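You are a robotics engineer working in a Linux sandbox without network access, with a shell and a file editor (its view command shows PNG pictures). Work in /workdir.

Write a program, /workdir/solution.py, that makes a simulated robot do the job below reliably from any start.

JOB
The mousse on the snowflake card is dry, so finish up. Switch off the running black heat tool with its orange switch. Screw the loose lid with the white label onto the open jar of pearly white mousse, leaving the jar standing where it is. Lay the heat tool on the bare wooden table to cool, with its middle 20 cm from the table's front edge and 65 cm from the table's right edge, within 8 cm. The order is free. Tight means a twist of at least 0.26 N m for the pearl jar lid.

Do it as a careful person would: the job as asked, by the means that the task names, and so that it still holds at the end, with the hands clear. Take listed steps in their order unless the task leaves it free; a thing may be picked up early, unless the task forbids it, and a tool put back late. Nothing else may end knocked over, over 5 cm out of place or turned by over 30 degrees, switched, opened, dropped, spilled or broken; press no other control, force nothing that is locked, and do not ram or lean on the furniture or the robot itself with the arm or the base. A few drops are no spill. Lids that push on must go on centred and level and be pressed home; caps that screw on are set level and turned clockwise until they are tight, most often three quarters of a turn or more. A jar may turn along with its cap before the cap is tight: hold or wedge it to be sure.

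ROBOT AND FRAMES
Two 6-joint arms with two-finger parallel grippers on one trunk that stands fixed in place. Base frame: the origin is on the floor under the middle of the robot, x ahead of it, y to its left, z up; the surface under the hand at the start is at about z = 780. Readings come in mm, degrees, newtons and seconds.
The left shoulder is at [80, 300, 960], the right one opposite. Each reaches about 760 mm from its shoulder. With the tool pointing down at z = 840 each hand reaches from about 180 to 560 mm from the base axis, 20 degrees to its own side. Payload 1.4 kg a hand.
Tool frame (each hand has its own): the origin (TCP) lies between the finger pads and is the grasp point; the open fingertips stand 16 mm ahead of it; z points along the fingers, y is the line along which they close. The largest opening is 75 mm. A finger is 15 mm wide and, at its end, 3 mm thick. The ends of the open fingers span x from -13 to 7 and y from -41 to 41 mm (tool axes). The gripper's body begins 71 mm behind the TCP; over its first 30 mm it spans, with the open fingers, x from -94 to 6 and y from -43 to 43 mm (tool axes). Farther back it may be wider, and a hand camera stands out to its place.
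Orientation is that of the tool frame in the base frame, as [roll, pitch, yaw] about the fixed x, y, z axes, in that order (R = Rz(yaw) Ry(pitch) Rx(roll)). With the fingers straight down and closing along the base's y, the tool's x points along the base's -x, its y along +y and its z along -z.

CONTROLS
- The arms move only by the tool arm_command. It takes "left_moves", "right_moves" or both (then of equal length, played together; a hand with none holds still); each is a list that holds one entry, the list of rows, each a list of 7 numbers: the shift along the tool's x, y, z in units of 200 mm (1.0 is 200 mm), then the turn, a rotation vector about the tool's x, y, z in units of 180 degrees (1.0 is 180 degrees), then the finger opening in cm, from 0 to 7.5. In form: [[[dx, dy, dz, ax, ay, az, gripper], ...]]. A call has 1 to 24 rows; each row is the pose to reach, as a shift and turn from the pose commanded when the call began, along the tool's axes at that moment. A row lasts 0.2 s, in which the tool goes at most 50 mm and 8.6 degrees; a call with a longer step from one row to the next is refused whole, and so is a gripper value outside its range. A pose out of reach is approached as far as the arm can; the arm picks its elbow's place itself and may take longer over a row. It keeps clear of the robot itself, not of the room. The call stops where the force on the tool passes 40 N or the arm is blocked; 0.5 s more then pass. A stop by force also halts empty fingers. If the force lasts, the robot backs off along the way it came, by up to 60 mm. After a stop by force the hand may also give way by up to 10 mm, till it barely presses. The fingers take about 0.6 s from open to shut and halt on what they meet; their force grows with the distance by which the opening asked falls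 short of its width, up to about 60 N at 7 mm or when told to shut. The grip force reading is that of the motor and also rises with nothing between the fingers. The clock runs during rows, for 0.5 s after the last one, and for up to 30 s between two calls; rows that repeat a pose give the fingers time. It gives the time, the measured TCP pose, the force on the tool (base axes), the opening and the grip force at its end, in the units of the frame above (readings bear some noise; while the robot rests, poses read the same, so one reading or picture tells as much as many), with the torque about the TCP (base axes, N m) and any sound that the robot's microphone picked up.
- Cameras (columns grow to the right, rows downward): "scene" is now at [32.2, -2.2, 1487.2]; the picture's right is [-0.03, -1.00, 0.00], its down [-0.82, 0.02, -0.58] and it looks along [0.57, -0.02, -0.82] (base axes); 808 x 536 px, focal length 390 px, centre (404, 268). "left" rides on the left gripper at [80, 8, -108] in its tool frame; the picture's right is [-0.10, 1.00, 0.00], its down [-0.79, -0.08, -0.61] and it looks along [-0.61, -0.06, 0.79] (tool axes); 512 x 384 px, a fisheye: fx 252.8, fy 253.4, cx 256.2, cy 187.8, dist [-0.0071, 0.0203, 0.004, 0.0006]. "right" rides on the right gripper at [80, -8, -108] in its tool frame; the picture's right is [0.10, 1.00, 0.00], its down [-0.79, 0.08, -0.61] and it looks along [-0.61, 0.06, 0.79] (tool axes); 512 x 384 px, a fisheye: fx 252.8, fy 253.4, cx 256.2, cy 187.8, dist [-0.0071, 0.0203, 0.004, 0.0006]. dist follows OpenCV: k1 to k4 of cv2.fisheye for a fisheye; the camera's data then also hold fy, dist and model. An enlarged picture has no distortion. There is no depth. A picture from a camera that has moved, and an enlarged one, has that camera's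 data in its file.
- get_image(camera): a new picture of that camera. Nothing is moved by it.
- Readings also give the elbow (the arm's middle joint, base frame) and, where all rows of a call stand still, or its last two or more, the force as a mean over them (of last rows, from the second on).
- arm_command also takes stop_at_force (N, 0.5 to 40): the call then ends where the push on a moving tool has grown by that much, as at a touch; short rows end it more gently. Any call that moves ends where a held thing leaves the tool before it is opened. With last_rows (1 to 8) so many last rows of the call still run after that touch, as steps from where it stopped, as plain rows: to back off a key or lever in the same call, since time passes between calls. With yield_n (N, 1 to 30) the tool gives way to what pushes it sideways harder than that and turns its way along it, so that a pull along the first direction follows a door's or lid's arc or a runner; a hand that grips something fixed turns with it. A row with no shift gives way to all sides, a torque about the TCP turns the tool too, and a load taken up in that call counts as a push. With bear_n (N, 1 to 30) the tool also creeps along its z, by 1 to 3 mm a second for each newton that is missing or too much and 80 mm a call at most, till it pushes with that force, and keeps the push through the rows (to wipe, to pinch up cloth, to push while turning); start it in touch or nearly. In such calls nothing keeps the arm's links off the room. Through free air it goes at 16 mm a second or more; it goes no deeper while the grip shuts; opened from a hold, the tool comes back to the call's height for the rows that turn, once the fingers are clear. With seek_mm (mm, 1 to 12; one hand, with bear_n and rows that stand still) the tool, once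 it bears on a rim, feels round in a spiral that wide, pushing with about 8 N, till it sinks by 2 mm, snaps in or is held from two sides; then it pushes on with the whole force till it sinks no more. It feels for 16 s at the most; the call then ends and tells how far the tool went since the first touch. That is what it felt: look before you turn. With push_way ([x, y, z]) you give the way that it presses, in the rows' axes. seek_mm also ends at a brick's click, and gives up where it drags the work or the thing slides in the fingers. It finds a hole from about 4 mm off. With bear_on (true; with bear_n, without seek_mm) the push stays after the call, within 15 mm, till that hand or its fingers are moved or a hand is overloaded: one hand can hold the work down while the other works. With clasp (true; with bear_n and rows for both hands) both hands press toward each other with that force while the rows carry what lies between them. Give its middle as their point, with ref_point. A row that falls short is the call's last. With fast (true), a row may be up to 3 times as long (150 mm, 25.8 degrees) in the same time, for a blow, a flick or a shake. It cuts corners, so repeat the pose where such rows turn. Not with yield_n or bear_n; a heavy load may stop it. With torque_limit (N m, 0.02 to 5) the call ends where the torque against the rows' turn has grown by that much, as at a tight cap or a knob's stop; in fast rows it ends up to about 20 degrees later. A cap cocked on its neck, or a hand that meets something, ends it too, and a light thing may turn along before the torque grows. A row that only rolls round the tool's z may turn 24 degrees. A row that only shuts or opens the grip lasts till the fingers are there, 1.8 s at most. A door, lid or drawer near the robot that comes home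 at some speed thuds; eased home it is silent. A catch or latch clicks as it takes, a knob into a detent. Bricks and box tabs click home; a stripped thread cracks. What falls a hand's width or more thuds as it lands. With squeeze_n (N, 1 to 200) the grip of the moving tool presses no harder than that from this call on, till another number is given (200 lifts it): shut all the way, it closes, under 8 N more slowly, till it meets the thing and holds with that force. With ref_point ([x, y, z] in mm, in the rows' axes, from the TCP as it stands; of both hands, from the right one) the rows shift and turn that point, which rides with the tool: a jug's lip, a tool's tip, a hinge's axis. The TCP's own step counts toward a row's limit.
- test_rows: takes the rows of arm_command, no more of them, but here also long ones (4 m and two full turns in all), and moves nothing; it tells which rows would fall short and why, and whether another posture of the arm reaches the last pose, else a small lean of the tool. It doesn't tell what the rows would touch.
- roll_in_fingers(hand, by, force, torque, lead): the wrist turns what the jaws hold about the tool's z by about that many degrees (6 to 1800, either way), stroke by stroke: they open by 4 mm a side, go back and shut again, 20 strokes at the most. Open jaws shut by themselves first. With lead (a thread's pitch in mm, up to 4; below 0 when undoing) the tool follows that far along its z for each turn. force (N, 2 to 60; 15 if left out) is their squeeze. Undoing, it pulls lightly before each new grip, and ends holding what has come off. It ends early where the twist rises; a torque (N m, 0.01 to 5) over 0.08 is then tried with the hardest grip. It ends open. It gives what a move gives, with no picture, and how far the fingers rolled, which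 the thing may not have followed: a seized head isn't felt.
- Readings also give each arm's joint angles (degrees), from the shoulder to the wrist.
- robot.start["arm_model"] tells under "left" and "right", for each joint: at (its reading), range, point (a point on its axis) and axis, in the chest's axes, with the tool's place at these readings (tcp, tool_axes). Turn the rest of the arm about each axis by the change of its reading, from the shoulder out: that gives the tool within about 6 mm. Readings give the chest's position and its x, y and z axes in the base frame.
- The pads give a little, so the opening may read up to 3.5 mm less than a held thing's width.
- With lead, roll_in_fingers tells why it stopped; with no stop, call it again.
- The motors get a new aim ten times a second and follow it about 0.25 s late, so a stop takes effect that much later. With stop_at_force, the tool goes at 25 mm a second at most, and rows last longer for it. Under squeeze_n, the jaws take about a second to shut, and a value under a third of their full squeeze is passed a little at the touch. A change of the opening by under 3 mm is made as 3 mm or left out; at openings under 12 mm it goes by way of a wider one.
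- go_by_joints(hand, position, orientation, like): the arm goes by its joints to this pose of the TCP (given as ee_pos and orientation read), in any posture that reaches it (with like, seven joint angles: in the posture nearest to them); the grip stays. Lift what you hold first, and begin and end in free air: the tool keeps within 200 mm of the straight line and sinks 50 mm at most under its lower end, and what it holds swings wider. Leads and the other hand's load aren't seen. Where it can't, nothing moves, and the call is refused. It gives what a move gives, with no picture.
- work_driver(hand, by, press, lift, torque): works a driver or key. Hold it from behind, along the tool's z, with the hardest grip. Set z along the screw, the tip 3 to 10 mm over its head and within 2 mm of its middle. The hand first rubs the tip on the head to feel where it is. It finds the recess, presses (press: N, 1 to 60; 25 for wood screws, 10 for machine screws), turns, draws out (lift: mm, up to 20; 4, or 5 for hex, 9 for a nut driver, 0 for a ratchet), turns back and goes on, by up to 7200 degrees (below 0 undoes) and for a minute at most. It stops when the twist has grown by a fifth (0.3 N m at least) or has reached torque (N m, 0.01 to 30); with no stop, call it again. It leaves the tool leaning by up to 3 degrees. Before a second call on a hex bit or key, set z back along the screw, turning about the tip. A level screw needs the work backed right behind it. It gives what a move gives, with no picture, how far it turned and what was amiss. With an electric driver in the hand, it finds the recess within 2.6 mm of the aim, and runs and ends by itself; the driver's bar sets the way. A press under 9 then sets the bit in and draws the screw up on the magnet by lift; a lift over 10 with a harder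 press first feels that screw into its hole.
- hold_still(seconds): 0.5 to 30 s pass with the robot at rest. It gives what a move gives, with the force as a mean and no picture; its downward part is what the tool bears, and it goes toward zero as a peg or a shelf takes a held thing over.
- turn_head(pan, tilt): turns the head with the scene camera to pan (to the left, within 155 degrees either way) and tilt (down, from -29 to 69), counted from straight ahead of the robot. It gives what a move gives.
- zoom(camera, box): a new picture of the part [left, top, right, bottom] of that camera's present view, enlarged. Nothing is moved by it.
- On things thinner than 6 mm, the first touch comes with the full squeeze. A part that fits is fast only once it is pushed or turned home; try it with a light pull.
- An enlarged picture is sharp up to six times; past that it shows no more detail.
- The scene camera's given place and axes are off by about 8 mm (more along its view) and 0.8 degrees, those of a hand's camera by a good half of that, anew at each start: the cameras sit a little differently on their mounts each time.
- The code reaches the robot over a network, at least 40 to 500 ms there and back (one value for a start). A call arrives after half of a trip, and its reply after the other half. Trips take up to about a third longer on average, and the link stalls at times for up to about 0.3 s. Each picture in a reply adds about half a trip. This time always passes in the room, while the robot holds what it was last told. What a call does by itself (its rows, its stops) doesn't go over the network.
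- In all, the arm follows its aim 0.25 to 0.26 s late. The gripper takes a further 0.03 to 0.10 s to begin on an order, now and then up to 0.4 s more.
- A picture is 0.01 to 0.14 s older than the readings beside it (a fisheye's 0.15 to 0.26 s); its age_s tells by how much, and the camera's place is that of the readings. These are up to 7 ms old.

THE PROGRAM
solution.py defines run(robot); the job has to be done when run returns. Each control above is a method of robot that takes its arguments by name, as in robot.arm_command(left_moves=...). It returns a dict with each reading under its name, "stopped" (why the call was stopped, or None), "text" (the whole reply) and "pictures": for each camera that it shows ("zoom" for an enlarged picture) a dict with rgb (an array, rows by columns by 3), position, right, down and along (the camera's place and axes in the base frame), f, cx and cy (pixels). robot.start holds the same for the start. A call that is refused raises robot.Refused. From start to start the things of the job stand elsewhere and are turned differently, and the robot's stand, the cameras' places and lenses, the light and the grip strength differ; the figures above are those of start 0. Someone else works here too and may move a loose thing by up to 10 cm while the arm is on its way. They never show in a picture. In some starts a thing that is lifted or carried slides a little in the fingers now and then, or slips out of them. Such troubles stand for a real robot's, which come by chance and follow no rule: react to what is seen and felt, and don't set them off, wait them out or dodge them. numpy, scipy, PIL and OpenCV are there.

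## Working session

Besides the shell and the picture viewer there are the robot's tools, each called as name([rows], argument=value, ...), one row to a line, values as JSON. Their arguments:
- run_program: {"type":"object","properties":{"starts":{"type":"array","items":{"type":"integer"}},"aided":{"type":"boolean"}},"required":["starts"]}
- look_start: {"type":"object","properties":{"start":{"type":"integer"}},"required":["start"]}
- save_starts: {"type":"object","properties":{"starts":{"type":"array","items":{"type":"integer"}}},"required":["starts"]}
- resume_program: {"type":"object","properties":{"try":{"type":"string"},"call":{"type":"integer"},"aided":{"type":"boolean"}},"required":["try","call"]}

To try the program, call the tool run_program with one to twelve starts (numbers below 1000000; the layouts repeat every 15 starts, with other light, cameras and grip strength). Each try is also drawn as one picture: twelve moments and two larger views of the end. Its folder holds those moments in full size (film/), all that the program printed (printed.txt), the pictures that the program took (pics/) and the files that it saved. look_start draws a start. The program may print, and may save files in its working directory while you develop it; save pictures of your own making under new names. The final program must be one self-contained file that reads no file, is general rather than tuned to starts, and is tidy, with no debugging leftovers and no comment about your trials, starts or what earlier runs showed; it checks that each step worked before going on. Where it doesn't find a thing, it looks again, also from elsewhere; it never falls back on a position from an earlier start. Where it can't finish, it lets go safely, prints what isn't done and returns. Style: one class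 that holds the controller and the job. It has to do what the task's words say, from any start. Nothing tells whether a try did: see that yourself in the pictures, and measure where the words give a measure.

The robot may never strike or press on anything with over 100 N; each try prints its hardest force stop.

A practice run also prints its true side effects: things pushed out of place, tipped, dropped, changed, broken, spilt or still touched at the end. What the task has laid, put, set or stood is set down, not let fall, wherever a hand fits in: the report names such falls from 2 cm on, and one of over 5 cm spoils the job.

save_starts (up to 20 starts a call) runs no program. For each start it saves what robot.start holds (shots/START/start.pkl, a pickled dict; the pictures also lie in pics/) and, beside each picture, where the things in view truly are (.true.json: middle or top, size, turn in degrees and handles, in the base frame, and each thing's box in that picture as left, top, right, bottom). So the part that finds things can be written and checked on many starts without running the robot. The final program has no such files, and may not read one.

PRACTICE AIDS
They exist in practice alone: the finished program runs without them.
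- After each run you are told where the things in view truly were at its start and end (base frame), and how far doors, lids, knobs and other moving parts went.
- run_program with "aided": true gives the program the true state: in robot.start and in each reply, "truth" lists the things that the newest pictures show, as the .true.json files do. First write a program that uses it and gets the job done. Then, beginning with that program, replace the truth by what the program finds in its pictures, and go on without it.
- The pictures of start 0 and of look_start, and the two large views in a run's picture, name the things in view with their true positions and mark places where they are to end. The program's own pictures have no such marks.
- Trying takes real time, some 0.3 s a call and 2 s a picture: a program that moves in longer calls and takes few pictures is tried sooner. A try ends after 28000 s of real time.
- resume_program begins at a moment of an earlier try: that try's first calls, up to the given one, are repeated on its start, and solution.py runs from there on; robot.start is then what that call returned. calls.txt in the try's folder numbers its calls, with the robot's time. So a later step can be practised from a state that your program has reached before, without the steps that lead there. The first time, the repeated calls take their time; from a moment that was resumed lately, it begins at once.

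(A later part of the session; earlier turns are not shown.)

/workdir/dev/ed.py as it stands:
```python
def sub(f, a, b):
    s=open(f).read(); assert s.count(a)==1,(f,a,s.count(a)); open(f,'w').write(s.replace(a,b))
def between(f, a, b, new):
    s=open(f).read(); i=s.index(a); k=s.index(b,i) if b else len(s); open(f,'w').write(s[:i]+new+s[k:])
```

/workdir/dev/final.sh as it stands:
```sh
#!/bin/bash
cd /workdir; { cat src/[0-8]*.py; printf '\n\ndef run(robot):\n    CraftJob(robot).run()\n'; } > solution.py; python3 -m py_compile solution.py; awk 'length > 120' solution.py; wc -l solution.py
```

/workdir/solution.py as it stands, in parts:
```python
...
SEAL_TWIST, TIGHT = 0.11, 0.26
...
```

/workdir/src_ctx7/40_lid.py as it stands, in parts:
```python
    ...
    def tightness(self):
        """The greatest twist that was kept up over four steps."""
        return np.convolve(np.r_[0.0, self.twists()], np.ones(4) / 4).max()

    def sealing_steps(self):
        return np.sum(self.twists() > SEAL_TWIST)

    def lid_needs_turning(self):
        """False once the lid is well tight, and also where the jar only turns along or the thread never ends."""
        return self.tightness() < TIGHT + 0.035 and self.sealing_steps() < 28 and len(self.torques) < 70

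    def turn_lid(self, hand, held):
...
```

```bash
cd /workdir && ls -lt dev | head -30; ls runs | tail -80 | tr '\n' ' '; grep -n "^p[0-9-]" runs/043_start*/log.txt | head -120 | cut -c1-220
```

```text
total 176
-rw-r--r-- 1 agent agent 1020 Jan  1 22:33 e26.py
-rw-r--r-- 1 agent agent 1257 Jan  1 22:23 e25.py
-rw-r--r-- 1 agent agent 1284 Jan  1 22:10 e24.py
-rw-r--r-- 1 agent agent 4314 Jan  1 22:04 dbg.py
-rw-r--r-- 1 agent agent  534 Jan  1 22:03 e23.py
-rw-r--r-- 1 agent agent 1584 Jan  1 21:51 e22.py
-rw-r--r-- 1 agent agent  606 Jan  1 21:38 e13.py
-rw-r--r-- 1 agent agent  682 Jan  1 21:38 e10.py
-rw-r--r-- 1 agent agent 1867 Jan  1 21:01 e21.py
-rwxr-xr-x 1 agent agent  207 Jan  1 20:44 final.sh
-rw-r--r-- 1 agent agent  502 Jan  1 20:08 e20.py
-rw-r--r-- 1 agent agent  780 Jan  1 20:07 sumlid.py
-rw-r--r-- 1 agent agent   13 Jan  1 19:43 e19.py
-rw-r--r-- 1 agent agent 1696 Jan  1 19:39 e18.py
-rw-r--r-- 1 agent agent 1166 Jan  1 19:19 t_rim.py
-rw-r--r-- 1 agent agent 1146 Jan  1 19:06 t_z.py
-rw-r--r-- 1 agent agent  456 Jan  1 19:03 e17.py
-rw-r--r-- 1 agent agent  244 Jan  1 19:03 ed.py
-rw-r--r-- 1 agent agent  645 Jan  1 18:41 t_tool.py
-rw-r--r-- 1 agent agent 1040 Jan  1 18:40 t_m.py
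-rw-r--r-- 1 agent agent 2469 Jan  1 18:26 e16.py
-rw-r--r-- 1 agent agent  906 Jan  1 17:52 t_lab2.py
-rw-r--r-- 1 agent agent  692 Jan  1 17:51 t_lab.py
-rw-r--r-- 1 agent agent  555 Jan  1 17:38 e15.py
-rw-r--r-- 1 agent agent 1418 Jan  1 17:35 e14.py
-rw-r--r-- 1 agent agent 1760 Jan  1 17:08 e12.py
-rw-r--r-- 1 agent agent  584 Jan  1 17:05 e11.py
-rw-r--r-- 1 agent agent  356 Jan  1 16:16 e8.py
-rw-r--r-- 1 agent agent 1274 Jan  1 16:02 e9.py
031_start8 032_start10 032_start13 032_start2 032_start23 032_start7 033_start10 034_start10 035_start10 035_start14 035_start8 036_start8 037_start10 038_start0 038_start1 038_start3 038_start4 038_start5 038_start6 039_start107 039_start112 039_start113 039_start114 039_start115 039_start116 039_start117 039_start118 039_start119 040_start104674 040_start11785 040_start120896 040_start13907 040_start2015 040_start3112 040_start40433 040_start5129 040_start61235 040_start7346 040_start81452 040_start9563 041_start81452 042_start61235 043_start104674 043_start3112 043_start61235 043_start81452 044_start104674 044_start61235 044_start81452 045_start10 045_start11 045_start14 045_start4 045_start5 045_start7 045_start8 046_start104674 046_start61235 047_start104674 047_start61235 048_start17 048_start19 048_start20 048_start22 048_start25 048_start26 048_start29 048_start38 049_start0 049_start11 049_start2 049_start4 049_start6 049_start9563 050_start1 050_start12 050_start3 050_start5 050_start7 050_start9 runs/043_start104674/log.txt:12:p0 0.02 up [2.5 2.7] l t 44.7 [368.8  15.5 819.8] F [-0.8  0.6  6.5] T [20. 12.  1.] w 71.9 lid [371, 11, 809] -108.0 0 jar [371, 11, 795] -141.0 0 
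runs/043_start104674/log.txt:14:p20 0.06 up [2.9 2.6] l t 46.9 [368.6  15.4 818.4] F [-2.1  1.8 13.2] T [ -7. -32.   8.] w 71.9 lid [371, 11, 809] -127.0 0 jar [371, 11, 795] -143.0 0 
runs/043_start104674/log.txt:15:p0 0.00 up [2.7 2.7] l t 48.8 [368.8  14.7 820.5] F [-2.2  2.   0.3] T [-10.  -6.   1.] w 71.9 lid [371, 11, 809] -127.0 0 jar [371, 11, 795] -143.0 0 
runs/043_start104674/log.txt:23:p0 0.01 up [3.9 1.5] l t 83.2 [366.   16.5 814.7] F [ 1.4 -1.4 28.2] T [ 18. -24.   0.] w 71.9 lid [370, 10, 809] -127.0 0 jar [370, 10, 795] -142.0 0 
runs/043_start104674/log.txt:24:p0 -0.01 up [4.1 1.4] l t 84.7 [365.5  17.1 812.6] F [ 2.8 -2.5 30.3] T [50. 11. -5.] w 71.9 lid [370, 10, 809] -127.0 0 jar [370, 10, 795] -142.0 0 
runs/043_start104674/log.txt:25:p15 0.15 up [4.1 1.3] l t 86.6 [365.5  17.6 811.8] F [-0.2 -0.6 33.8] T [ 34. -20.  13.] w 71.9 lid [370, 10, 809] -141.0 0 jar [370, 10, 795] -142.0 0 
runs/043_start104674/log.txt:26:p15 0.13 up [4.  1.2] l t 88.5 [365.8  17.7 811.3] F [ 0.  -0.8 34.7] T [ 38. -17.  11.] w 71.9 lid [370, 10, 809] -155.0 0 jar [370, 10, 795] -142.0 0 
runs/043_start104674/log.txt:27:p15 0.05 up [4.  1.3] l t 90.4 [366.3  17.7 810.8] F [ 0.8 -1.4 35.4] T [ 30. -27.   4.] w 71.9 lid [370, 10, 809] -169.0 0 jar [370, 10, 795] -142.0 0 
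runs/043_start104674/log.txt:28:p15 0.06 up [3.9 1.3] l t 92.3 [366.3  17.4 810.5] F [ 0.3 -0.8 34.9] T [ 24. -33.   5.] w 71.9 lid [370, 10, 808] 177.0 0 jar [370, 10, 795] -142.0 0 
runs/043_start104674/log.txt:29:p15 0.08 up [4.  1.5] l t 94.2 [366.2  17.1 810.2] F [ 0.7 -0.9 35. ] T [ 15. -34.   8.] w 71.9 lid [370, 10, 808] 163.0 0 jar [370, 10, 795] -142.0 0 
runs/043_start104674/log.txt:30:p15 0.06 up [4.1 1.6] l t 96.1 [366.1  16.6 809.8] F [ 0.1 -0.9 35. ] T [ 13. -42.   6.] w 71.9 lid [370, 10, 808] 148.0 0 jar [370, 10, 795] -142.0 0 
runs/043_start104674/log.txt:31:p15 0.09 up [4.  1.8] l t 98.0 [366.2  16.5 809.5] F [ 0.6 -1.4 35.2] T [ 19. -45.   9.] w 71.9 lid [370, 10, 808] 134.0 0 jar [370, 10, 795] -142.0 0 
runs/043_start104674/log.txt:32:p15 0.05 up [4.1 1.9] l t 99.9 [365.9  16.  808.9] F [-0.3 -0.3 34.3] T [ 12. -42.   6.] w 71.9 lid [370, 10, 808] 120.0 0 jar [370, 10, 795] -142.0 0 
runs/043_start104674/log.txt:33:p15 0.04 up [4.2 2. ] l t 101.8 [366.3  16.4 808.5] F [-1.7 -0.1 35.4] T [  6. -66.   6.] w 71.9 lid [370, 10, 808] 106.0 0 jar [370, 10, 795] -142.0 0 
runs/043_start104674/log.txt:34:p15 0.05 up [4.3 2.2] l t 103.7 [365.9  16.  808.6] F [ 0.8 -1.9 35.4] T [ 14. -49.   6.] w 71.9 lid [370, 10, 808] 92.0 0 jar [370, 10, 795] -142.0 0 
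runs/043_start104674/log.txt:35:p15 0.03 up [4.4 2.4] l t 105.6 [365.5  15.3 808.1] F [-0.  -0.5 34.6] T [ 18. -32.   3.] w 71.9 lid [370, 10, 807] 77.0 0 jar [370, 10, 795] -142.0 0 
runs/043_start104674/log.txt:36:p0 0.01 up [3.2 3.4] l t 107.9 [369.2  11.7 817.9] F [-2.   1.6  2.7] T [-2. -3.  1.] w 71.9 lid [370, 10, 807] 77.0 0 jar [370, 10, 795] -142.0 0 
runs/043_start104674/log.txt:44:p0 0.02 up [4.  1.3] l t 134.0 [361.9  15.5 813. ] F [ 0.3  0.2 27.3] T [  0. -26.   3.] w 71.5 lid [369, 11, 807] 76.0 0 jar [369, 11, 795] -143.0 0 
runs/043_start104674/log.txt:45:p0 0.04 up [4.1 1.1] l t 135.5 [361.3  16.3 810.8] F [-0.4  0.4 29.2] T [ -4. -31.   5.] w 71.5 lid [369, 11, 807] 76.0 0 jar [369, 11, 795] -143.0 0 
runs/043_start104674/log.txt:46:p15 0.12 up [4.2 1. ] l t 137.4 [361.3  16.7 810.1] F [-1.3  1.4 33.6] T [ -6. -45.  13.] w 71.5 lid [369, 11, 807] 62.0 0 jar [369, 11, 795] -143.0 0 
runs/043_start104674/log.txt:47:p15 0.11 up [4.  0.9] l t 139.3 [361.5  17.1 809.7] F [-1.2  1.5 35. ] T [-19. -55.  13.] w 71.5 lid [369, 11, 807] 49.0 0 jar [369, 11, 795] -143.0 0 
runs/043_start104674/log.txt:48:p15 0.07 up [4.1 1. ] l t 141.2 [361.9  17.8 809.3] F [ 0.6 -0.1 35.3] T [-10. -47.   9.] w 71.5 lid [369, 11, 807] 34.0 0 jar [369, 11, 795] -143.0 0 
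runs/043_start104674/log.txt:49:p15 0.11 up [4.2 1.1] l t 143.1 [362.3  18.1 809. ] F [ 0.3 -0.7 34.7] T [  2. -35.  12.] w 71.5 lid [369, 11, 807] 20.0 0 jar [369, 11, 795] -143.0 0 
runs/043_start104674/log.txt:50:p15 0.12 up [4.1 1.1] l t 145.0 [362.9  18.3 808.6] F [ 0.  -0.3 35.4] T [ -3. -51.  13.] w 71.5 lid [369, 11, 807] 6.0 0 jar [369, 11, 795] -143.0 0 
runs/043_start104674/log.txt:51:p15 0.35 up [4.2 1.2] l t 146.9 [363.1  18.2 808.2] F [-0.5 -0.6 35.2] T [  5. -56.  36.] w 71.5 lid [369, 11, 806] -7.0 0 jar [369, 11, 795] -143.0 0 
runs/043_start104674/log.txt:52:p5 0.35 up [4.3 1.2] l t 148.8 [363.   18.1 808.2] F [-0.8 -0.2 34.6] T [  0. -62.  36.] w 71.5 lid [369, 11, 806] -9.0 0 jar [369, 11, 795] -144.0 0 
runs/043_start104674/log.txt:53:p5 0.41 up [4.2 1.2] l t 150.8 [362.9  17.9 808.1] F [-0.3 -0.5 35.3] T [ -2. -52.  42.] w 71.5 lid [369, 11, 806] -11.0 0 jar [369, 11, 795] -145.0 0 
runs/043_start104674/log.txt:54:p5 0.36 up [4.3 1.1] l t 152.7 [363.2  18.1 808.1] F [ 0.5 -0.5 34.5] T [  5. -38.  36.] w 71.5 lid [369, 11, 806] -14.0 0 jar [369, 11, 795] -147.0 0 
runs/043_start104674/log.txt:55:p-2 -0.04 up [3.1 2.1] l t 155.0 [367.4  14.6 817.8] F [-0.5  1.1  3. ] T [-14. -13.  -3.] w 71.5 lid [369, 11, 806] -12.0 0 jar [369, 11, 795] -145.0 0 
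runs/043_start3112/log.txt:10:p0 -0.03 up [0.8 0.6] l t 54.1 [437.8  72.7 828. ] F [-4.8  1.6  8.7] T [ -8. -19.  -3.] w 71.5 lid [439, 73, 817] -102.0 0 jar [441, 72, 795] 91.0 0 
runs/043_start3112/log.txt:12:p20 0.12 up [1. 1.] l t 56.8 [438.6  74.5 819.4] F [-0.1 -0.6 12.9] T [-9.  6. 12.] w 71.5 lid [442, 76, 809] -120.0 0 jar [442, 76, 795] 85.0 0 
runs/043_start3112/log.txt:13:p0 -0.00 up [1.  1.2] l t 59.2 [440.   75.3 821.1] F [-0.1 -0.5  3.4] T [ -6. -17.   0.] w 71.5 lid [441, 76, 809] -120.0 0 jar [441, 76, 795] 85.0 0 
runs/043_start3112/log.txt:21:p0 -0.03 up [ 1.5 -0.2] l t 108.7 [436.4  80.7 814.9] F [ 1.7 -0.8 27.9] T [ 9. -4. -3.] w 72.0 lid [441, 80, 809] -118.0 0 jar [441, 80, 795] 87.0 0 
runs/043_start3112/log.txt:22:p0 -0.03 up [ 1.6 -0.3] l t 110.8 [435.6  80.7 812.8] F [ 2.6 -0.9 29.8] T [23. 29. -3.] w 72.0 lid [441, 80, 809] -118.0 0 jar [441, 80, 795] 87.0 0 
runs/043_start3112/log.txt:23:p15 0.13 up [ 1.7 -0.5] l t 113.3 [435.2  80.7 811.8] F [-1.1  0.3 33. ] T [ -2. -12.  13.] w 72.0 lid [441, 80, 809] -132.0 0 jar [441, 80, 795] 87.0 0 
runs/043_start3112/log.txt:24:p15 0.15 up [ 1.7 -0.4] l t 115.7 [435.   81.  811.4] F [-0.1  0.1 35.1] T [ -7. -21.  15.] w 72.0 lid [441, 80, 809] -146.0 0 jar [441, 80, 795] 87.0 0 
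runs/043_start3112/log.txt:25:p15 0.12 up [ 1.7 -0.3] l t 118.1 [434.7  81.1 811.5] F [ 1.  -0.6 35.2] T [ -2. -19.  12.] w 72.0 lid [441, 80, 809] -160.0 0 jar [441, 80, 795] 87.0 0 
runs/043_start3112/log.txt:26:p15 0.13 up [ 1.9 -0.3] l t 120.6 [434.6  81.1 811.5] F [ 2.  -0.9 35.1] T [ -3. -20.  13.] w 72.0 lid [441, 80, 809] -174.0 0 jar [441, 80, 795] 87.0 0 
runs/043_start3112/log.txt:27:p15 0.09 up [ 2.  -0.2] l t 123.1 [434.5  81.3 811.3] F [ 0.4 -0.3 34.4] T [  2. -11.   9.] w 72.0 lid [441, 80, 808] 172.0 0 jar [441, 80, 795] 87.0 0 
runs/043_start3112/log.txt:28:p15 0.08 up [ 2.  -0.1] l t 125.5 [434.6  81.6 811. ] F [-1.2  0.6 35. ] T [ -6. -23.   8.] w 72.0 lid [441, 80, 808] 157.0 0 jar [441, 80, 795] 87.0 0 
runs/043_start3112/log.txt:29:p15 0.08 up [ 2.1 -0. ] l t 128.0 [434.7  81.5 810.6] F [-0.2 -0.  35.5] T [ -8. -35.   8.] w 72.0 lid [441, 80, 808] 143.0 0 jar [441, 80, 795] 87.0 0 
runs/043_start3112/log.txt:30:p15 0.06 up [ 2.2 -0. ] l t 130.4 [434.8  81.5 810.4] F [-1.8  0.9 35.2] T [-15. -32.   7.] w 72.0 lid [441, 80, 808] 129.0 0 jar [441, 80, 795] 87.0 0 
runs/043_start3112/log.txt:31:p15 0.04 up [ 2.1 -0.1] l t 132.8 [434.9  81.5 810.2] F [-2.7  1.6 34.1] T [-17. -38.   5.] w 72.0 lid [441, 80, 808] 115.0 0 jar [441, 80, 795] 87.0 0 
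runs/043_start3112/log.txt:32:p15 0.07 up [ 2.1 -0.2] l t 135.3 [435.1  81.8 810.1] F [ 1.1 -0.7 35.4] T [ -8. -31.   7.] w 72.0 lid [441, 80, 808] 101.0 0 jar [441, 80, 795] 87.0 0 
runs/043_start3112/log.txt:33:p15 0.10 up [ 2.1 -0.2] l t 137.7 [435.1  81.6 809.9] F [ 0.8 -0.2 35.6] T [-12. -25.  10.] w 72.0 lid [441, 80, 807] 86.0 0 jar [441, 80, 795] 87.0 0 
runs/043_start3112/log.txt:34:p-0 0.04 up [0.6 0.5] l t 140.6 [440.3  79.8 820.4] F [-3.6  2.4  1.8] T [-9. -9.  4.] w 72.0 lid [441, 80, 808] 86.0 0 jar [441, 80, 795] 87.0 0 
runs/043_start3112/log.txt:41:p0 -0.05 up [ 1.7 -0.4] l t 174.7 [434.5  82.8 810.7] F [-1.4  1.  26.9] T [-55. -72.  -4.] w 72.0 lid [438, 81, 808] 84.0 0 jar [438, 81, 795] 85.0 0 
runs/043_start3112/log.txt:42:p0 -0.07 up [ 1.9 -0.4] l t 176.7 [433.9  83.3 808.7] F [-1.   0.7 29.7] T [-32. -50.  -6.] w 72.0 lid [438, 81, 808] 84.0 0 jar [438, 81, 795] 85.0 0 
runs/043_start3112/log.txt:43:p15 0.12 up [ 2.  -0.4] l t 179.1 [433.9  83.3 807.9] F [-2.4  1.  33.6] T [-12. -28.  12.] w 72.0 lid [438, 81, 807] 71.0 0 jar [438, 81, 795] 85.0 0 
runs/043_start3112/log.txt:44:p15 0.16 up [ 1.9 -0.2] l t 181.6 [433.9  83.  807.6] F [-0.4 -0.6 34.9] T [  2. -10.  16.] w 72.0 lid [438, 81, 807] 57.0 0 jar [438, 81, 795] 85.0 0 
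runs/043_start3112/log.txt:45:p15 0.13 up [ 1.9 -0.3] l t 184.0 [434.   82.6 807.3] F [ 0.5 -0.5 35.3] T [ -3. -13.  13.] w 72.0 lid [438, 81, 807] 43.0 0 jar [438, 81, 795] 85.0 0 
runs/043_start3112/log.txt:46:p15 0.13 up [ 1.9 -0.2] l t 186.4 [433.9  82.4 807.2] F [-0.3  0.1 34.9] T [10. -7. 13.] w 72.0 lid [438, 81, 807] 29.0 0 jar [438, 81, 795] 85.0 0 
runs/043_start3112/log.txt:47:p15 0.14 up [ 1.9 -0.1] l t 189.0 [433.8  82.1 807. ] F [ 0.8 -0.5 35.1] T [10. -9. 14.] w 72.0 lid [438, 81, 807] 14.0 0 jar [438, 81, 795] 85.0 0 
runs/043_start3112/log.txt:48:p15 0.13 up [ 2. -0.] l t 191.5 [433.5  81.7 806.8] F [-0.5 -0.4 35.3] T [  0. -27.  13.] w 72.0 lid [438, 81, 807] 1.0 0 jar [438, 81, 795] 85.0 0 
runs/043_start3112/log.txt:49:p15 0.31 up [2.1 0. ] l t 193.9 [432.8  81.  806.8] F [ 0.8 -1.4 34.7] T [  2. -28.  31.] w 72.0 lid [438, 81, 806] -12.0 0 jar [438, 81, 795] 85.0 0 
runs/043_start3112/log.txt:50:p5 0.38 up [2.1 0.1] l t 196.4 [432.5  80.8 806.7] F [-0.6 -0.8 34.9] T [ 16. -37.  37.] w 72.0 lid [438, 81, 806] -14.0 0 jar [438, 81, 795] 85.0 0 
runs/043_start3112/log.txt:51:p5 0.41 up [2.  0.2] l t 198.8 [432.4  80.6 806.7] F [ 0.2 -1.2 35. ] T [ 11. -27.  41.] w 72.0 lid [438, 81, 806] -17.0 0 jar [438, 81, 795] 85.0 0 
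runs/043_start3112/log.txt:52:p5 0.40 up [1.9 0.3] l t 201.3 [432.1  80.5 806.6] F [-0.9 -0.4 35. ] T [  7. -36.  40.] w 72.0 lid [438, 81, 806] -19.0 0 jar [438, 81, 795] 84.0 0 
runs/043_start3112/log.txt:53:p5 0.42 up [1.9 0.4] l t 203.8 [432.1  80.6 806.6] F [ 1.6 -1.9 35.4] T [ 15. -25.  42.] w 72.0 lid [438, 82, 806] -21.0 0 jar [438, 82, 795] 83.0 0 
runs/043_start3112/log.txt:54:p-3 -0.10 up [0.4 1.1] l t 206.7 [437.6  78.4 816.9] F [ 1.4 -0.4  3. ] T [ -2.  -8. -10.] w 72.0 lid [438, 81, 806] -19.0 0 jar [438, 81, 795] 84.0 0 
runs/043_start61235/log.txt:10:p0 -0.03 up [-0.6 -1.4] l t 50.0 [351.3  32.8 821.4] F [-0.1  0.2  5.7] T [-7.  9. -3.] w 72.1 lid [352, 35, 809] -107.0 0 jar [352, 35, 795] -36.0 0 
runs/043_start61235/log.txt:12:p20 0.10 up [-0.6 -1.2] l t 52.7 [351.   32.7 820.5] F [ 1.9 -1.6 14.6] T [ 3. 19. 10.] w 72.1 lid [352, 35, 809] -126.0 0 jar [352, 35, 795] -36.0 0 
runs/043_start61235/log.txt:13:p0 -0.01 up [-0.8 -1.1] l t 55.1 [352.   32.7 822.2] F [-0.9  0.9  1.4] T [-6.  7. -1.] w 72.1 lid [352, 35, 809] -126.0 0 jar [352, 35, 795] -36.0 0 
runs/043_start61235/log.txt:21:p0 -0.02 up [-0.1 -2. ] l t 107.5 [347.3  37.1 813.1] F [ 1.2 -0.8 27.4] T [ 8. 26. -1.] w 72.1 lid [350, 36, 809] -127.0 0 jar [350, 36, 795] -37.0 0 
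runs/043_start61235/log.txt:22:p0 -0.01 up [-0.2 -2. ] l t 109.6 [347.   37.  812.6] F [ 2.8 -2.3 31.4] T [12. 29.  0.] w 72.1 lid [350, 36, 809] -127.0 0 jar [350, 36, 795] -37.0 0 
runs/043_start61235/log.txt:23:p15 0.10 up [-0.1 -2.2] l t 112.0 [346.9  36.8 812. ] F [ 0.  -0.2 33.4] T [-8.  6. 10.] w 72.1 lid [350, 36, 809] -141.0 0 jar [350, 36, 795] -37.0 0 
runs/043_start61235/log.txt:24:p15 0.12 up [-0.  -2.1] l t 114.5 [346.1  36.2 811.9] F [ 0.8 -0.7 34.6] T [-21.   0.  12.] w 72.1 lid [350, 36, 809] -155.0 0 jar [350, 36, 795] -37.0 0 
runs/043_start61235/log.txt:25:p15 0.14 up [ 0. -2.] l t 116.9 [346.1  36.  811.9] F [ 1.2 -0.9 34.9] T [-13.   8.  14.] w 72.1 lid [350, 36, 809] -169.0 0 jar [350, 36, 795] -37.0 0 
runs/043_start61235/log.txt:26:p15 0.12 up [-0.1 -2. ] l t 119.4 [346.   35.7 811.9] F [ 0.3  0.5 34.7] T [-10.  13.  12.] w 72.1 lid [350, 36, 808] 177.0 0 jar [350, 36, 795] -37.0 0 
runs/043_start61235/log.txt:27:p15 0.11 up [ 0.1 -1.9] l t 121.9 [346.2  35.7 811.8] F [ 1.6 -0.9 35.1] T [-16.   8.  11.] w 72.1 lid [350, 36, 808] 163.0 0 jar [350, 36, 795] -37.0 0 
runs/043_start61235/log.txt:28:p15 0.10 up [ 0.3 -1.7] l t 124.4 [346.2  35.6 811.8] F [ 0.6 -0.8 34.9] T [-7. -6. 10.] w 72.1 lid [350, 36, 808] 149.0 0 jar [350, 36, 795] -37.0 0 
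runs/043_start61235/log.txt:29:p15 0.07 up [ 0.4 -1.6] l t 126.8 [346.   35.2 811.6] F [ 0.6 -0.5 35.5] T [-20.  -9.   7.] w 72.1 lid [350, 36, 808] 134.0 0 jar [350, 36, 795] -37.0 0 
runs/043_start61235/log.txt:30:p15 0.07 up [ 0.4 -1.6] l t 129.3 [346.1  35.2 811.6] F [ 0.3 -0.8 34.9] T [ -9. -10.   7.] w 72.1 lid [350, 36, 808] 120.0 0 jar [350, 36, 795] -37.0 0 
runs/043_start61235/log.txt:31:p15 0.11 up [ 0.4 -1.6] l t 131.8 [346.2  35.3 811.5] F [ 1.6 -1.9 35.2] T [-5.  8. 11.] w 72.1 lid [350, 36, 808] 106.0 0 jar [350, 36, 795] -37.0 0 
runs/043_start61235/log.txt:32:p15 0.09 up [ 0.6 -1.6] l t 134.2 [346.1  34.8 811.4] F [ 1.3 -1.6 35.5] T [-15.  -2.   9.] w 72.1 lid [350, 36, 807] 92.0 0 jar [350, 36, 795] -37.0 0 
runs/043_start61235/log.txt:33:p15 0.07 up [ 0.7 -1.8] l t 136.7 [345.9  34.6 811.2] F [ 0.9 -0.4 34.5] T [-19.   1.   7.] w 72.1 lid [350, 36, 807] 78.0 0 jar [350, 36, 795] -37.0 0 
runs/043_start61235/log.txt:34:p0 0.00 up [-0.5 -0.9] l t 139.7 [350.7  32.2 819.9] F [-2.7  3.3  2.5] T [-12.  -1.   0.] w 72.1 lid [350, 36, 807] 78.0 0 jar [350, 36, 795] -37.0 0 
runs/043_start61235/log.txt:42:p0 0.01 up [-0.  -2.1] l t 175.5 [345.2  37.  810.4] F [-1.1  1.4 26.8] T [-57. -38.   0.] w 71.8 lid [348, 36, 807] 76.0 0 jar [348, 36, 795] -39.0 0 
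runs/043_start61235/log.txt:43:p0 0.04 up [ 0.  -2.2] l t 177.6 [344.6  36.9 809.6] F [-1.9  2.  30.2] T [-64. -50.   2.] w 71.8 lid [348, 36, 807] 76.0 0 jar [348, 36, 795] -39.0 0 
runs/043_start61235/log.txt:44:p15 0.15 up [ 0.1 -2.2] l t 180.1 [344.1  36.6 809.3] F [-1.5  1.1 34.1] T [-23.  -5.  15.] w 71.8 lid [348, 36, 807] 62.0 0 jar [348, 36, 795] -39.0 0 
runs/043_start61235/log.txt:45:p15 0.15 up [ 0.1 -2.1] l t 182.6 [344.1  36.4 809.2] F [ 1.2 -0.8 34.8] T [-15.   5.  15.] w 71.8 lid [348, 36, 807] 48.0 0 jar [348, 36, 795] -39.0 0 
runs/043_start61235/log.txt:46:p15 0.12 up [ 0.2 -2.1] l t 185.1 [344.3  36.5 809.1] F [-0.   0.1 35. ] T [-12.   1.  12.] w 71.8 lid [348, 36, 807] 34.0 0 jar [348, 36, 795] -39.0 0 
runs/043_start61235/log.txt:47:p15 0.10 up [ 0.2 -2.1] l t 187.6 [344.   35.9 808.9] F [ 0.6 -0.3 34.8] T [-17.  -5.  10.] w 71.8 lid [348, 36, 807] 20.0 0 jar [348, 36, 795] -39.0 0 
runs/043_start61235/log.txt:48:p15 0.15 up [ 0.3 -2. ] l t 190.1 [344.1  35.9 808.9] F [-0.4 -0.1 34.9] T [-17. -10.  15.] w 71.8 lid [348, 36, 807] 6.0 0 jar [348, 36, 795] -39.0 0 
runs/043_start61235/log.txt:49:p15 0.35 up [ 0.4 -1.9] l t 192.5 [344.   35.7 808.9] F [-0.4 -0.5 34.8] T [-11. -12.  35.] w 71.8 lid [348, 36, 806] -7.0 0 jar [348, 36, 795] -39.0 0 
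runs/043_start61235/log.txt:50:p5 0.38 up [ 0.5 -1.9] l t 195.0 [343.7  35.7 808.9] F [ 1.1 -1.9 35.1] T [  2. -24.  37.] w 71.8 lid [348, 36, 806] -9.0 0 jar [348, 36, 795] -40.0 0 
runs/043_start61235/log.txt:51:p5 0.42 up [ 0.5 -2. ] l t 197.5 [343.8  36.  808.8] F [-1.1 -0.5 34.8] T [-11. -33.  41.] w 71.8 lid [348, 37, 806] -11.0 0 jar [348, 37, 795] -41.0 0 
runs/043_start61235/log.txt:52:p5 0.40 up [ 0.6 -2.1] l t 200.0 [343.7  36.  808.8] F [-1.1 -0.3 35.6] T [ -9. -28.  39.] w 71.8 lid [348, 37, 806] -13.0 0 jar [348, 37, 795] -42.0 0 
runs/043_start61235/log.txt:53:p5 0.39 up [ 0.6 -2.1] l t 202.5 [343.5  36.2 808.9] F [-1.3  0.7 34.5] T [-15. -18.  39.] w 71.8 lid [348, 37, 806] -15.0 0 jar [348, 37, 795] -44.0 0 
runs/043_start61235/log.txt:54:p5 0.46 up [ 0.6 -2.1] l t 204.9 [343.5  36.2 808.8] F [ 0.7 -1.2 35.7] T [-12. -10.  46.] w 71.8 lid [348, 37, 806] -17.0 0 jar [348, 37, 795] -45.0 0 
runs/043_start61235/log.txt:55:p-3 -0.07 up [-0.7 -1.3] l t 207.8 [348.2  33.5 817.5] F [-0.6  1.7  2.5] T [-4.  1. -7.] w 71.8 lid [348, 37, 806] -15.0 0 jar [348, 37, 795] -43.0 0 
runs/043_start81452/log.txt:12:p0 0.01 up [-0.6  3.7] l t 47.5 [419.6 -78.1 824.7] F [-3.   3.6  6. ] T [ 0. 17.  0.] w 71.8 lid [425, -67, 809] -107.0 0 jar [425, -67, 795] 141.0 0 
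runs/043_start81452/log.txt:14:p20 0.09 up [-0.4  3.7] l t 49.5 [418.1 -79.5 822.8] F [-3.4  3.2 12.7] T [ 7. 23.  8.] w 71.8 lid [423, -69, 809] -126.0 0 jar [423, -69, 795] 136.0 0 
runs/043_start81452/log.txt:15:p0 -0.00 up [-0.9  4.3] l t 51.4 [420.  -81.  828.6] F [-5.9  5.7 -1.2] T [-2. -5.  0.] w 71.8 lid [424, -70, 811] -126.0 0 jar [424, -70, 797] 136.0 0 
runs/043_start81452/log.txt:24:p0 -0.03 up [-2.5 -1. ] r t 90.5 [421.4 -60.  815.7] F [ 2.   1.7 27.8] T [-18.  45.  -3.] w 71.8 lid [425, -69, 809] -125.0 0 jar [425, -69, 795] 137.0 0 
runs/043_start81452/log.txt:25:p0 -0.05 up [-2.3 -0.9] r t 92.0 [420.6 -60.5 812.6] F [ 2.1  2.  30.2] T [-40.  91.  -5.] w 71.8 lid [425, -69, 809] -125.0 0 jar [425, -69, 795] 137.0 0 
runs/043_start81452/log.txt:26:p15 0.12 up [-2.2 -0.8] r t 93.8 [419.9 -60.2 811.4] F [ 0.7  0.6 34.2] T [-10.  14.  12.] w 71.8 lid [425, -69, 809] -139.0 0 jar [425, -69, 795] 137.0 0 
runs/043_start81452/log.txt:27:p15 0.09 up [-2.3 -0.7] r t 95.7 [419.8 -60.6 811.1] F [-1.4 -0.3 34.2] T [-15.  13.   9.] w 71.8 lid [425, -69, 809] -153.0 0 jar [425, -69, 795] 137.0 0 
runs/043_start81452/log.txt:28:p15 0.09 up [-2.4 -0.4] r t 97.5 [419.8 -61.  810.8] F [-1.4 -0.8 34.4] T [-3. 12.  9.] w 71.8 lid [425, -69, 809] -166.0 0 jar [425, -69, 795] 137.0 0 
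runs/043_start81452/log.txt:29:p15 0.09 up [-2.4 -0.2] r t 99.4 [419.6 -61.2 810.5] F [-1.   0.  35.1] T [-9. 11.  9.] w 71.8 lid [425, -69, 808] -180.0 0 jar [425, -69, 795] 137.0 0 
runs/043_start81452/log.txt:30:p15 0.07 up [-2.6  0.1] r t 101.3 [419.3 -61.2 810.3] F [-2.3 -1.3 35.2] T [-1. 11.  7.] w 71.8 lid [425, -69, 808] 166.0 0 jar [425, -69, 795] 137.0 0 
runs/043_start81452/log.txt:31:p15 0.09 up [-2.7  0.5] r t 103.1 [419.3 -61.4 810.1] F [ 1.1  1.1 35.4] T [ 0. 17.  9.] w 71.8 lid [425, -69, 808] 152.0 0 jar [425, -69, 795] 137.0 0 
runs/043_start81452/log.txt:32:p15 0.08 up [-2.9  0.9] r t 105.0 [419.2 -61.4 809.8] F [-0.9 -0.8 34.8] T [ 4. 16.  8.] w 71.8 lid [425, -69, 808] 139.0 0 jar [425, -69, 795] 137.0 0 
runs/043_start81452/log.txt:33:p15 0.16 up [-3.   1.1] r t 106.8 [418.9 -61.4 809.5] F [-1.2 -0.8 35.1] T [ 2. 19. 16.] w 71.8 lid [425, -69, 808] 125.0 0 jar [425, -69, 795] 137.0 0 
runs/043_start81452/log.txt:34:p15 0.14 up [-3.   1.5] r t 108.7 [418.9 -61.3 809.4] F [ 1.7  1.4 35.5] T [-4. 27. 13.] w 71.8 lid [425, -69, 808] 111.0 0 jar [425, -69, 795] 137.0 0 
runs/043_start81452/log.txt:35:p15 0.14 up [-3.1  2.1] r t 110.6 [418.9 -61.4 809.2] F [-0.3  0.7 34.6] T [-21.  37.  12.] w 71.8 lid [425, -69, 808] 97.0 0 jar [425, -69, 795] 137.0 0 
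runs/043_start81452/log.txt:36:p-0 -0.10 up [-4.6  1.3] r t 112.8 [424.1 -59.3 821. ] F [-2.2 -1.   3.2] T [ -7.  -7. -10.] w 71.8 lid [425, -69, 808] 97.0 0 jar [425, -69, 795] 137.0 0 
runs/043_start81452/log.txt:44:p0 -0.08 up [-2.7 -0.8] r t 139.4 [419.8 -61.  815.2] F [ 3.5  2.8 28.2] T [-46.  97.  -9.] w 72.2 lid [424, -72, 808] 94.0 0 jar [424, -72, 795] 134.0 0 
runs/043_start81452/log.txt:45:p0 -0.05 up [-2.4 -0.6] r t 140.9 [418.9 -61.2 811.5] F [ 4.8  3.4 29.7] T [-50. 100.  -6.] w 72.2 lid [424, -72, 808] 94.0 0 jar [424, -72, 795] 134.0 0 
runs/043_start81452/log.txt:46:p15 0.09 up [-2.3 -0.5] r t 142.8 [418.5 -61.4 810.4] F [ 0.7  0.3 33.6] T [-37. 109.   8.] w 72.2 lid [424, -72, 807] 80.0 0 jar [424, -72, 795] 134.0 0 
runs/043_start81452/log.txt:47:p15 0.12 up [-2.3 -0.4] r t 144.6 [418.7 -61.7 810. ] F [ 1.6  0.8 34.7] T [-19.  52.  12.] w 72.2 lid [424, -72, 807] 66.0 0 jar [424, -72, 795] 134.0 0 
runs/043_start81452/log.txt:48:p15 0.07 up [-2.3 -0.2] r t 146.5 [418.7 -61.7 809.5] F [ 2.2  1.4 35.4] T [-11.  47.   7.] w 72.2 lid [424, -72, 807] 52.0 0 jar [424, -72, 795] 134.0 0 
runs/043_start81452/log.txt:49:p15 0.12 up [-2.4  0.1] r t 148.3 [418.9 -62.1 809.2] F [ 1.4  0.8 35.3] T [-3. 33. 12.] w 72.2 lid [424, -72, 807] 38.0 0 jar [424, -72, 795] 134.0 0 
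runs/043_start81452/log.txt:50:p15 0.09 up [-2.4  0.3] r t 150.2 [418.8 -62.5 809.2] F [ 1.9  0.9 34.7] T [-3. 39.  9.] w 72.2 lid [424, -72, 807] 24.0 0 jar [424, -72, 795] 134.0 0 
runs/043_start81452/log.txt:51:p15 0.13 up [-2.5  0.6] r t 152.1 [418.8 -62.9 808.9] F [ 1.2 -0.1 34.6] T [ 3. 36. 13.] w 72.2 lid [424, -72, 807] 10.0 0 jar [424, -72, 795] 134.0 0 
runs/043_start81452/log.txt:52:p15 0.23 up [-2.5  0.8] r t 154.0 [418.9 -63.4 808.5] F [-0.2 -0.4 34.8] T [ 2. 33. 23.] w 72.2 lid [424, -72, 806] -4.0 0 jar [424, -72, 795] 134.0 0 
runs/043_start81452/log.txt:53:p5 0.32 up [-2.6  0.9] r t 155.8 [419.1 -63.8 808.4] F [-1.  -1.2 34.9] T [15. 22. 32.] w 72.2 lid [424, -72, 806] -6.0 0 jar [424, -72, 795] 134.0 0 
runs/043_start81452/log.txt:54:p5 0.40 up [-2.5  1. ] r t 157.7 [418.7 -63.2 808.4] F [ 1.2 -0.3 35.3] T [30. 26. 41.] w 72.2 lid [424, -72, 806] -9.0 0 jar [424, -72, 795] 134.0 0 
runs/043_start81452/log.txt:55:p5 0.40 up [-2.5  1. ] r t 159.6 [418.8 -63.4 808.3] F [-0.1 -1.3 35. ] T [41.  7. 42.] w 72.2 lid [424, -72, 806] -11.0 0 jar [424, -72, 795] 134.0 0 
runs/043_start81452/log.txt:56:p5 0.45 up [-2.4  1.1] r t 161.4 [418.8 -63.6 808.3] F [ 0.6 -0.8 35.6] T [31. 16. 46.] w 72.2 lid [424, -72, 806] -13.0 0 jar [424, -72, 795] 133.0 0 
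```

```bash
cd /workdir && grep -h "^p[0-9-]" runs/050_start3/log.txt | cut -c1-130; for d in runs/049_* runs/050_*; do echo $d $(grep -h "^p5 " $d/log.txt | awk '{printf "%s ", $2}'); done
```

```text
p0 -0.04 up [-0.4  0.7] l t 45.6 [412.7  18.4 821.8] F [-0.1  0.1  8.7] T [ 2. 11. -4.] w 72.0  
p20 0.12 up [-0.2  1. ] l t 47.6 [412.6  17.5 820.8] F [ 0.  -0.1 15. ] T [ 5.  6. 12.] w 72.0  
p0 0.01 up [-0.4  1.2] l t 49.5 [413.7  17.3 822.5] F [ 0.1 -0.5  1.6] T [ 1. -5.  1.] w 72.0  
p0 0.01 up [ 1.5 -0.7] l t 86.3 [403.9  20.3 812.8] F [-0.1  0.  27.6] T [ 9. -8.  1.] w 72.0  
p0 -0.04 up [ 1.5 -0.7] l t 87.7 [403.6  20.1 812.4] F [ 2.6 -1.8 31.1] T [27. 19. -4.] w 72.0  
p15 0.17 up [ 1.3 -0.8] l t 89.6 [403.4  20.4 811.6] F [-0.4  0.6 33.2] T [ -2. -10.  17.] w 72.0  
p15 0.12 up [ 1.2 -0.7] l t 91.4 [403.5  20.9 811.1] F [ 1.1 -0.9 34.9] T [ -6. -24.  12.] w 72.0  
p15 0.13 up [ 1.1 -0.6] l t 93.3 [403.9  21.  810.9] F [ 1.7 -1.1 35.3] T [ -8. -12.  13.] w 72.0  
p15 0.11 up [ 0.9 -0.4] l t 95.1 [404.9  21.1 811.1] F [ 1.6 -1.  34.7] T [ -3. -13.  11.] w 72.0  
p15 0.11 up [ 0.9 -0.1] l t 97.0 [405.4  20.8 810.9] F [ 1.8 -1.2 35.2] T [-10. -12.  11.] w 72.0  
p15 0.11 up [0.9 0.1] l t 98.9 [406.1  20.5 810.5] F [ 1.  -0.7 35. ] T [ -8. -16.  11.] w 72.0  
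p15 0.10 up [1.  0.5] l t 100.7 [406.9  20.3 810.4] F [ 1.6 -1.4 34.8] T [  2. -13.  10.] w 72.0  
p15 0.08 up [1.1 0.8] l t 102.6 [407.5  19.9 809.9] F [-0.7  0.4 34.4] T [-11. -19.   8.] w 72.0  
p15 0.12 up [1.1 1. ] l t 104.4 [407.9  19.4 809.7] F [ 1.7 -1.2 35.3] T [ 8. 14. 12.] w 72.0  
p15 0.13 up [1.4 1.5] l t 106.3 [407.9  18.1 809.6] F [ 1.9 -1.1 35.5] T [24. 35. 12.] w 72.0  
p-0 -0.01 up [-0.   2.3] l t 108.5 [413.2  15.6 820. ] F [ 1.9 -0.9  3.5] T [-1.  4. -1.] w 72.0  
p0 0.03 up [ 1.3 -0.8] l t 131.8 [402.4  24.  814.2] F [ 0.9 -0.8 28.1] T [-13.  -2.   3.] w 72.0  
p0 -0.01 up [ 1.5 -0.9] l t 133.2 [401.9  24.2 812.3] F [ 1.3 -1.2 30.1] T [11. 29. -1.] w 72.0  
p15 0.12 up [ 1.2 -0.9] l t 135.1 [402.4  24.2 811.3] F [-2.1  1.4 33.2] T [-17.  -7.  12.] w 72.0  
p15 0.11 up [ 0.9 -0.8] l t 137.1 [403.   23.2 811.1] F [-0.4  0.3 34.5] T [-1.  3. 11.] w 72.0  
p15 0.11 up [ 0.7 -0.6] l t 138.9 [403.5  22.1 811. ] F [-0.8  0.3 35. ] T [-3. -2. 11.] w 72.0  
p15 0.09 up [ 0.6 -0.3] l t 140.8 [404.   21.  810.8] F [ 1.1 -0.7 35. ] T [-1.  8.  9.] w 72.0  
p15 0.09 up [0.6 0. ] l t 142.6 [404.   19.7 810.4] F [ 0.6 -0.6 35.3] T [-1.  6.  9.] w 72.0  
p15 0.13 up [0.5 0.5] l t 144.5 [403.7  18.3 810.3] F [ 2.5 -1.  35. ] T [ 5.  8. 13.] w 72.0  
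p15 0.39 up [0.6 1.1] l t 146.3 [403.6  17.3 810.1] F [ 0.4 -0.5 34.9] T [11.  9. 39.] w 72.0  
p5 0.39 up [0.6 1.3] l t 148.2 [403.6  17.2 810. ] F [-3.1  2.5 34.8] T [  9. -23.  39.] w 72.0  
p5 0.43 up [0.6 1.4] l t 150.0 [403.6  17.2 810. ] F [ 0.9 -1.5 35.4] T [ 23. -24.  43.] w 72.0  
p5 0.43 up [0.6 1.6] l t 151.9 [403.3  17.2 810. ] F [ 1.2 -1.5 35.5] T [ 17. -22.  43.] w 72.0  
p5 0.39 up [0.7 1.7] l t 153.7 [403.4  17.4 810. ] F [-1.8  0.7 34.6] T [ 13. -24.  40.] w 72.0  
p5 0.36 up [0.7 1.9] l t 155.6 [403.2  17.4 810. ] F [-0.5  0.3 35.1] T [ 12. -25.  37.] w 72.0  
p5 0.43 up [0.8 2. ] l t 157.4 [403.1  17.4 810.1] F [ 2.  -1.9 35. ] T [19. -9. 43.] w 72.0  
p-3 -0.10 up [-0.7  2.9] l t 159.7 [408.2  14.6 820.3] F [ 1.6 -0.2  2.9] T [  2.   2. -10.] w 72.0  
p0 -0.00 up [ 0.5 -0.2] l t 183.3 [400.   23.5 811.1] F [ 0.4 -0.1 28. ] T [-4. -7.  0.] w 72.0  
p0 -0.04 up [ 0.6 -0.4] l t 184.8 [399.4  23.9 808.9] F [-1.2  1.4 29.9] T [-15. -15.  -4.] w 72.0  
p15 0.34 up [ 0.9 -0.1] l t 186.6 [399.5  24.6 808.5] F [-0.4  0.2 34.4] T [ -9. -19.  34.] w 72.0  
p5 0.39 up [ 1.  -0.1] l t 188.5 [399.6  24.9 808.4] F [-0.1 -0.1 35. ] T [ -2. -23.  39.] w 72.0  
p5 0.39 up [ 1.  -0.1] l t 190.3 [399.6  25.1 808.4] F [-0.2 -0.5 34.8] T [ -2. -30.  39.] w 72.0  
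p5 0.37 up [ 1.1 -0. ] l t 192.2 [399.7  25.5 808.3] F [-2.3  1.6 34.7] T [  0. -29.  37.] w 72.0  
p5 0.39 up [ 1.2 -0.1] l t 194.1 [400.3  25.8 808.2] F [-2.9  1.9 34.6] T [ -1. -23.  39.] w 72.0  
p5 0.41 up [ 1.2 -0.1] l t 195.9 [400.5  26.  808.2] F [-1.2  0.4 35.7] T [ -1. -33.  41.] w 72.0  
p5 0.37 up [ 1.2 -0.1] l t 197.8 [400.7  26.3 808.3] F [-0.7 -0.3 34.8] T [  4. -24.  37.] w 72.0  
p5 0.43 up [ 1.3 -0.1] l t 199.6 [400.7  26.5 808.3] F [ 0.9 -1.2 35.5] T [  2. -31.  43.] w 72.0  
p5 0.40 up [ 1.3 -0.1] l t 201.5 [400.8  26.8 808.3] F [-1.6  1.1 33.9] T [ -3. -28.  40.] w 72.0  
p5 0.42 up [ 1.4 -0.1] l t 203.3 [401.1  27.4 808. ] F [-1.8  0.5 35.2] T [  1. -33.  42.] w 72.0  
p-2 -0.07 up [0.  0.7] l t 205.6 [406.7  24.6 818.2] F [-0.4  0.8  2.5] T [ 3. -2. -7.] w 72.0  
p0 0.02 up [0.6 0.4] l t 224.3 [405.   30.6 813.1] F [-1.5  0.7 27.1] T [ -4. -14.   2.] w 72.0  
p0 0.02 up [0.8 0.2] l t 225.8 [403.8  31.  810.5] F [ 0.3 -0.7 29.2] T [ 1. -5.  2.] w 72.0  
p15 0.30 up [1.1 0.3] l t 227.6 [404.2  31.9 809.7] F [-1.5 -0.1 33.7] T [ -6. -13.  30.] w 72.0  
p5 0.43 up [1.1 0.3] l t 229.5 [404.5  32.3 809.5] F [ 1.3 -2.6 35.2] T [  3. -12.  43.] w 72.0  
p5 0.38 up [1.2 0.3] l t 231.3 [405.   32.8 809.5] F [-3.5  1.3 34.6] T [ -9. -34.  38.] w 72.0  
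p5 0.38 up [1.1 0.4] l t 233.2 [405.5  33.4 809.3] F [-2.3 -0.1 35. ] T [ -6. -28.  38.] w 72.0  
p5 0.39 up [1.1 0.5] l t 235.1 [406.2  34.1 809.6] F [ 0.6 -2.1 35.7] T [  4. -29.  39.] w 72.0  
p5 0.38 up [1.3 0.4] l t 236.9 [406.6  34.5 809.7] F [-0.5 -1.5 34.3] T [  3. -27.  38.] w 72.0  
p5 0.34 up [1.3 0.5] l t 238.8 [406.6  35.1 809.5] F [-3.8  1.  34.2] T [ -5. -41.  34.] w 72.0  
p5 0.43 up [1.3 0.5] l t 240.6 [406.8  35.3 809.4] F [-0.5 -1.4 35.5] T [  3. -28.  43.] w 72.0  
p5 0.42 up [1.3 0.5] l t 242.5 [407.4  35.3 809.2] F [-2.1 -0.4 34.9] T [  1. -40.  42.] w 72.0  
p5 0.36 up [1.3 0.5] l t 244.3 [407.8  35.5 809.1] F [-2.  -0.1 35.3] T [ -4. -30.  36.] w 72.0  
p-2 -0.07 up [-0.2  1.3] l t 246.6 [413.2  33.2 819.6] F [-0.2  0.1  2.1] T [ 3. -6. -7.] w 72.0  
p0 -0.02 up [ 0.9 -0.5] l t 271.3 [403.5  37.5 809.8] F [ 0.8 -0.3 28.3] T [-6.  6. -2.] w 71.5  
p0 -0.03 up [ 0.9 -0.6] l t 272.7 [402.8  37.7 808.4] F [ 0.   0.2 30.1] T [-5.  3. -3.] w 71.5  
p15 0.42 up [ 1.  -0.6] l t 274.6 [402.9  38.6 807.9] F [ 0.7 -0.2 34.4] T [-14.   2.  42.] w 71.5  
p-2 -0.12 up [-0.4  0.3] l t 276.8 [408.1  35.3 817.8] F [ 3.9 -2.3  2.8] T [  3.   7. -12.] w 71.5  
runs/049_start0 0.39 0.44 0.39 0.39
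runs/049_start11 0.45 0.45 0.48
runs/049_start2 0.40 0.42 0.40 0.43 0.43
runs/049_start4 0.39 0.38 0.37 0.36 0.41
runs/049_start6 0.44 0.41 0.42 0.42 0.37 0.40 0.41 0.39 0.37 0.40 0.40 0.45 0.44 0.45
runs/049_start9563 0.32 0.30 0.35 0.37 0.37 0.38 0.37 0.35 0.37 0.37 0.39 0.40 0.42
runs/050_start1 0.39 0.42 0.47
runs/050_start12 0.30 0.37 0.44 0.43 0.34 0.39 0.36 0.43 0.34 0.45
runs/050_start3 0.39 0.43 0.43 0.39 0.36 0.43 0.39 0.39 0.37 0.39 0.41 0.37 0.43 0.40 0.42 0.43 0.38 0.38 0.39 0.38 0.34 0.43 0.42 0.36
runs/050_start5 0.36 0.41 0.40 0.40 0.43 0.42 0.45
runs/050_start7 0.39 0.41 0.39
runs/050_start9 0.24 0.37 0.39 0.44 0.38 0.47
```

```bash
cd /workdir && python3 - <<'EOF'
import sys; sys.path.insert(0,'dev')
from ed import *
sub('src/40_lid.py', '''        """False once the lid is well tight, and also where the jar only turns along or the thread never ends."""
        return self.tightness() < TIGHT + 0.035 and self.sealing_steps() < 28 and len(self.torques) < 70
''', '''        """False once the lid is tight with a reserve, and where the jar only turns along or the thread never ends."""
        reserve = 0.045 * (1 - self.sealing_steps() / 28)
        return self.tightness() < TIGHT + reserve and reserve > 0 and len(self.torques) < 70
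''')
EOF
dev/final.sh; python3 -m pyflakes solution.py 2>&1 | head; grep -n "print\|open(\|#" solution.py
```

```text
1181 solution.py
python3.13: No module named pyflakes
19:# The arms. Points of the fingers are in the tool's frame; stiffness is in N m a radian.
27:# The heat tool. Points are in the frame of its orange ring: x to the nozzle, z to the rocker.
36:# The jar and its lid. A zone is a ring's inner radius, outer radius and weight.
422:    # ---------------------------------------------------------------- kinematics
483:    # ---------------------------------------------------------------- motion
573:    # ---------------------------------------------------------------- pictures
670:    # ---------------------------------------------------------------- the heat tool
810:    # ---------------------------------------------------------------- the lid
983:                self.seated = True  # Till the open mouth is seen again, the lid may have caught.
984:                with contextlib.suppress(Mishap):  # A lid that snaps down stops the call.
1145:    # ---------------------------------------------------------------- the job
1154:                    print(f"While clearing the {hand} hand: {trouble}")
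1163:                print(f"Trouble: {trouble}")
1177:        print("Not done: " + "; ".join(undone) if undone else "The job is done.")
```

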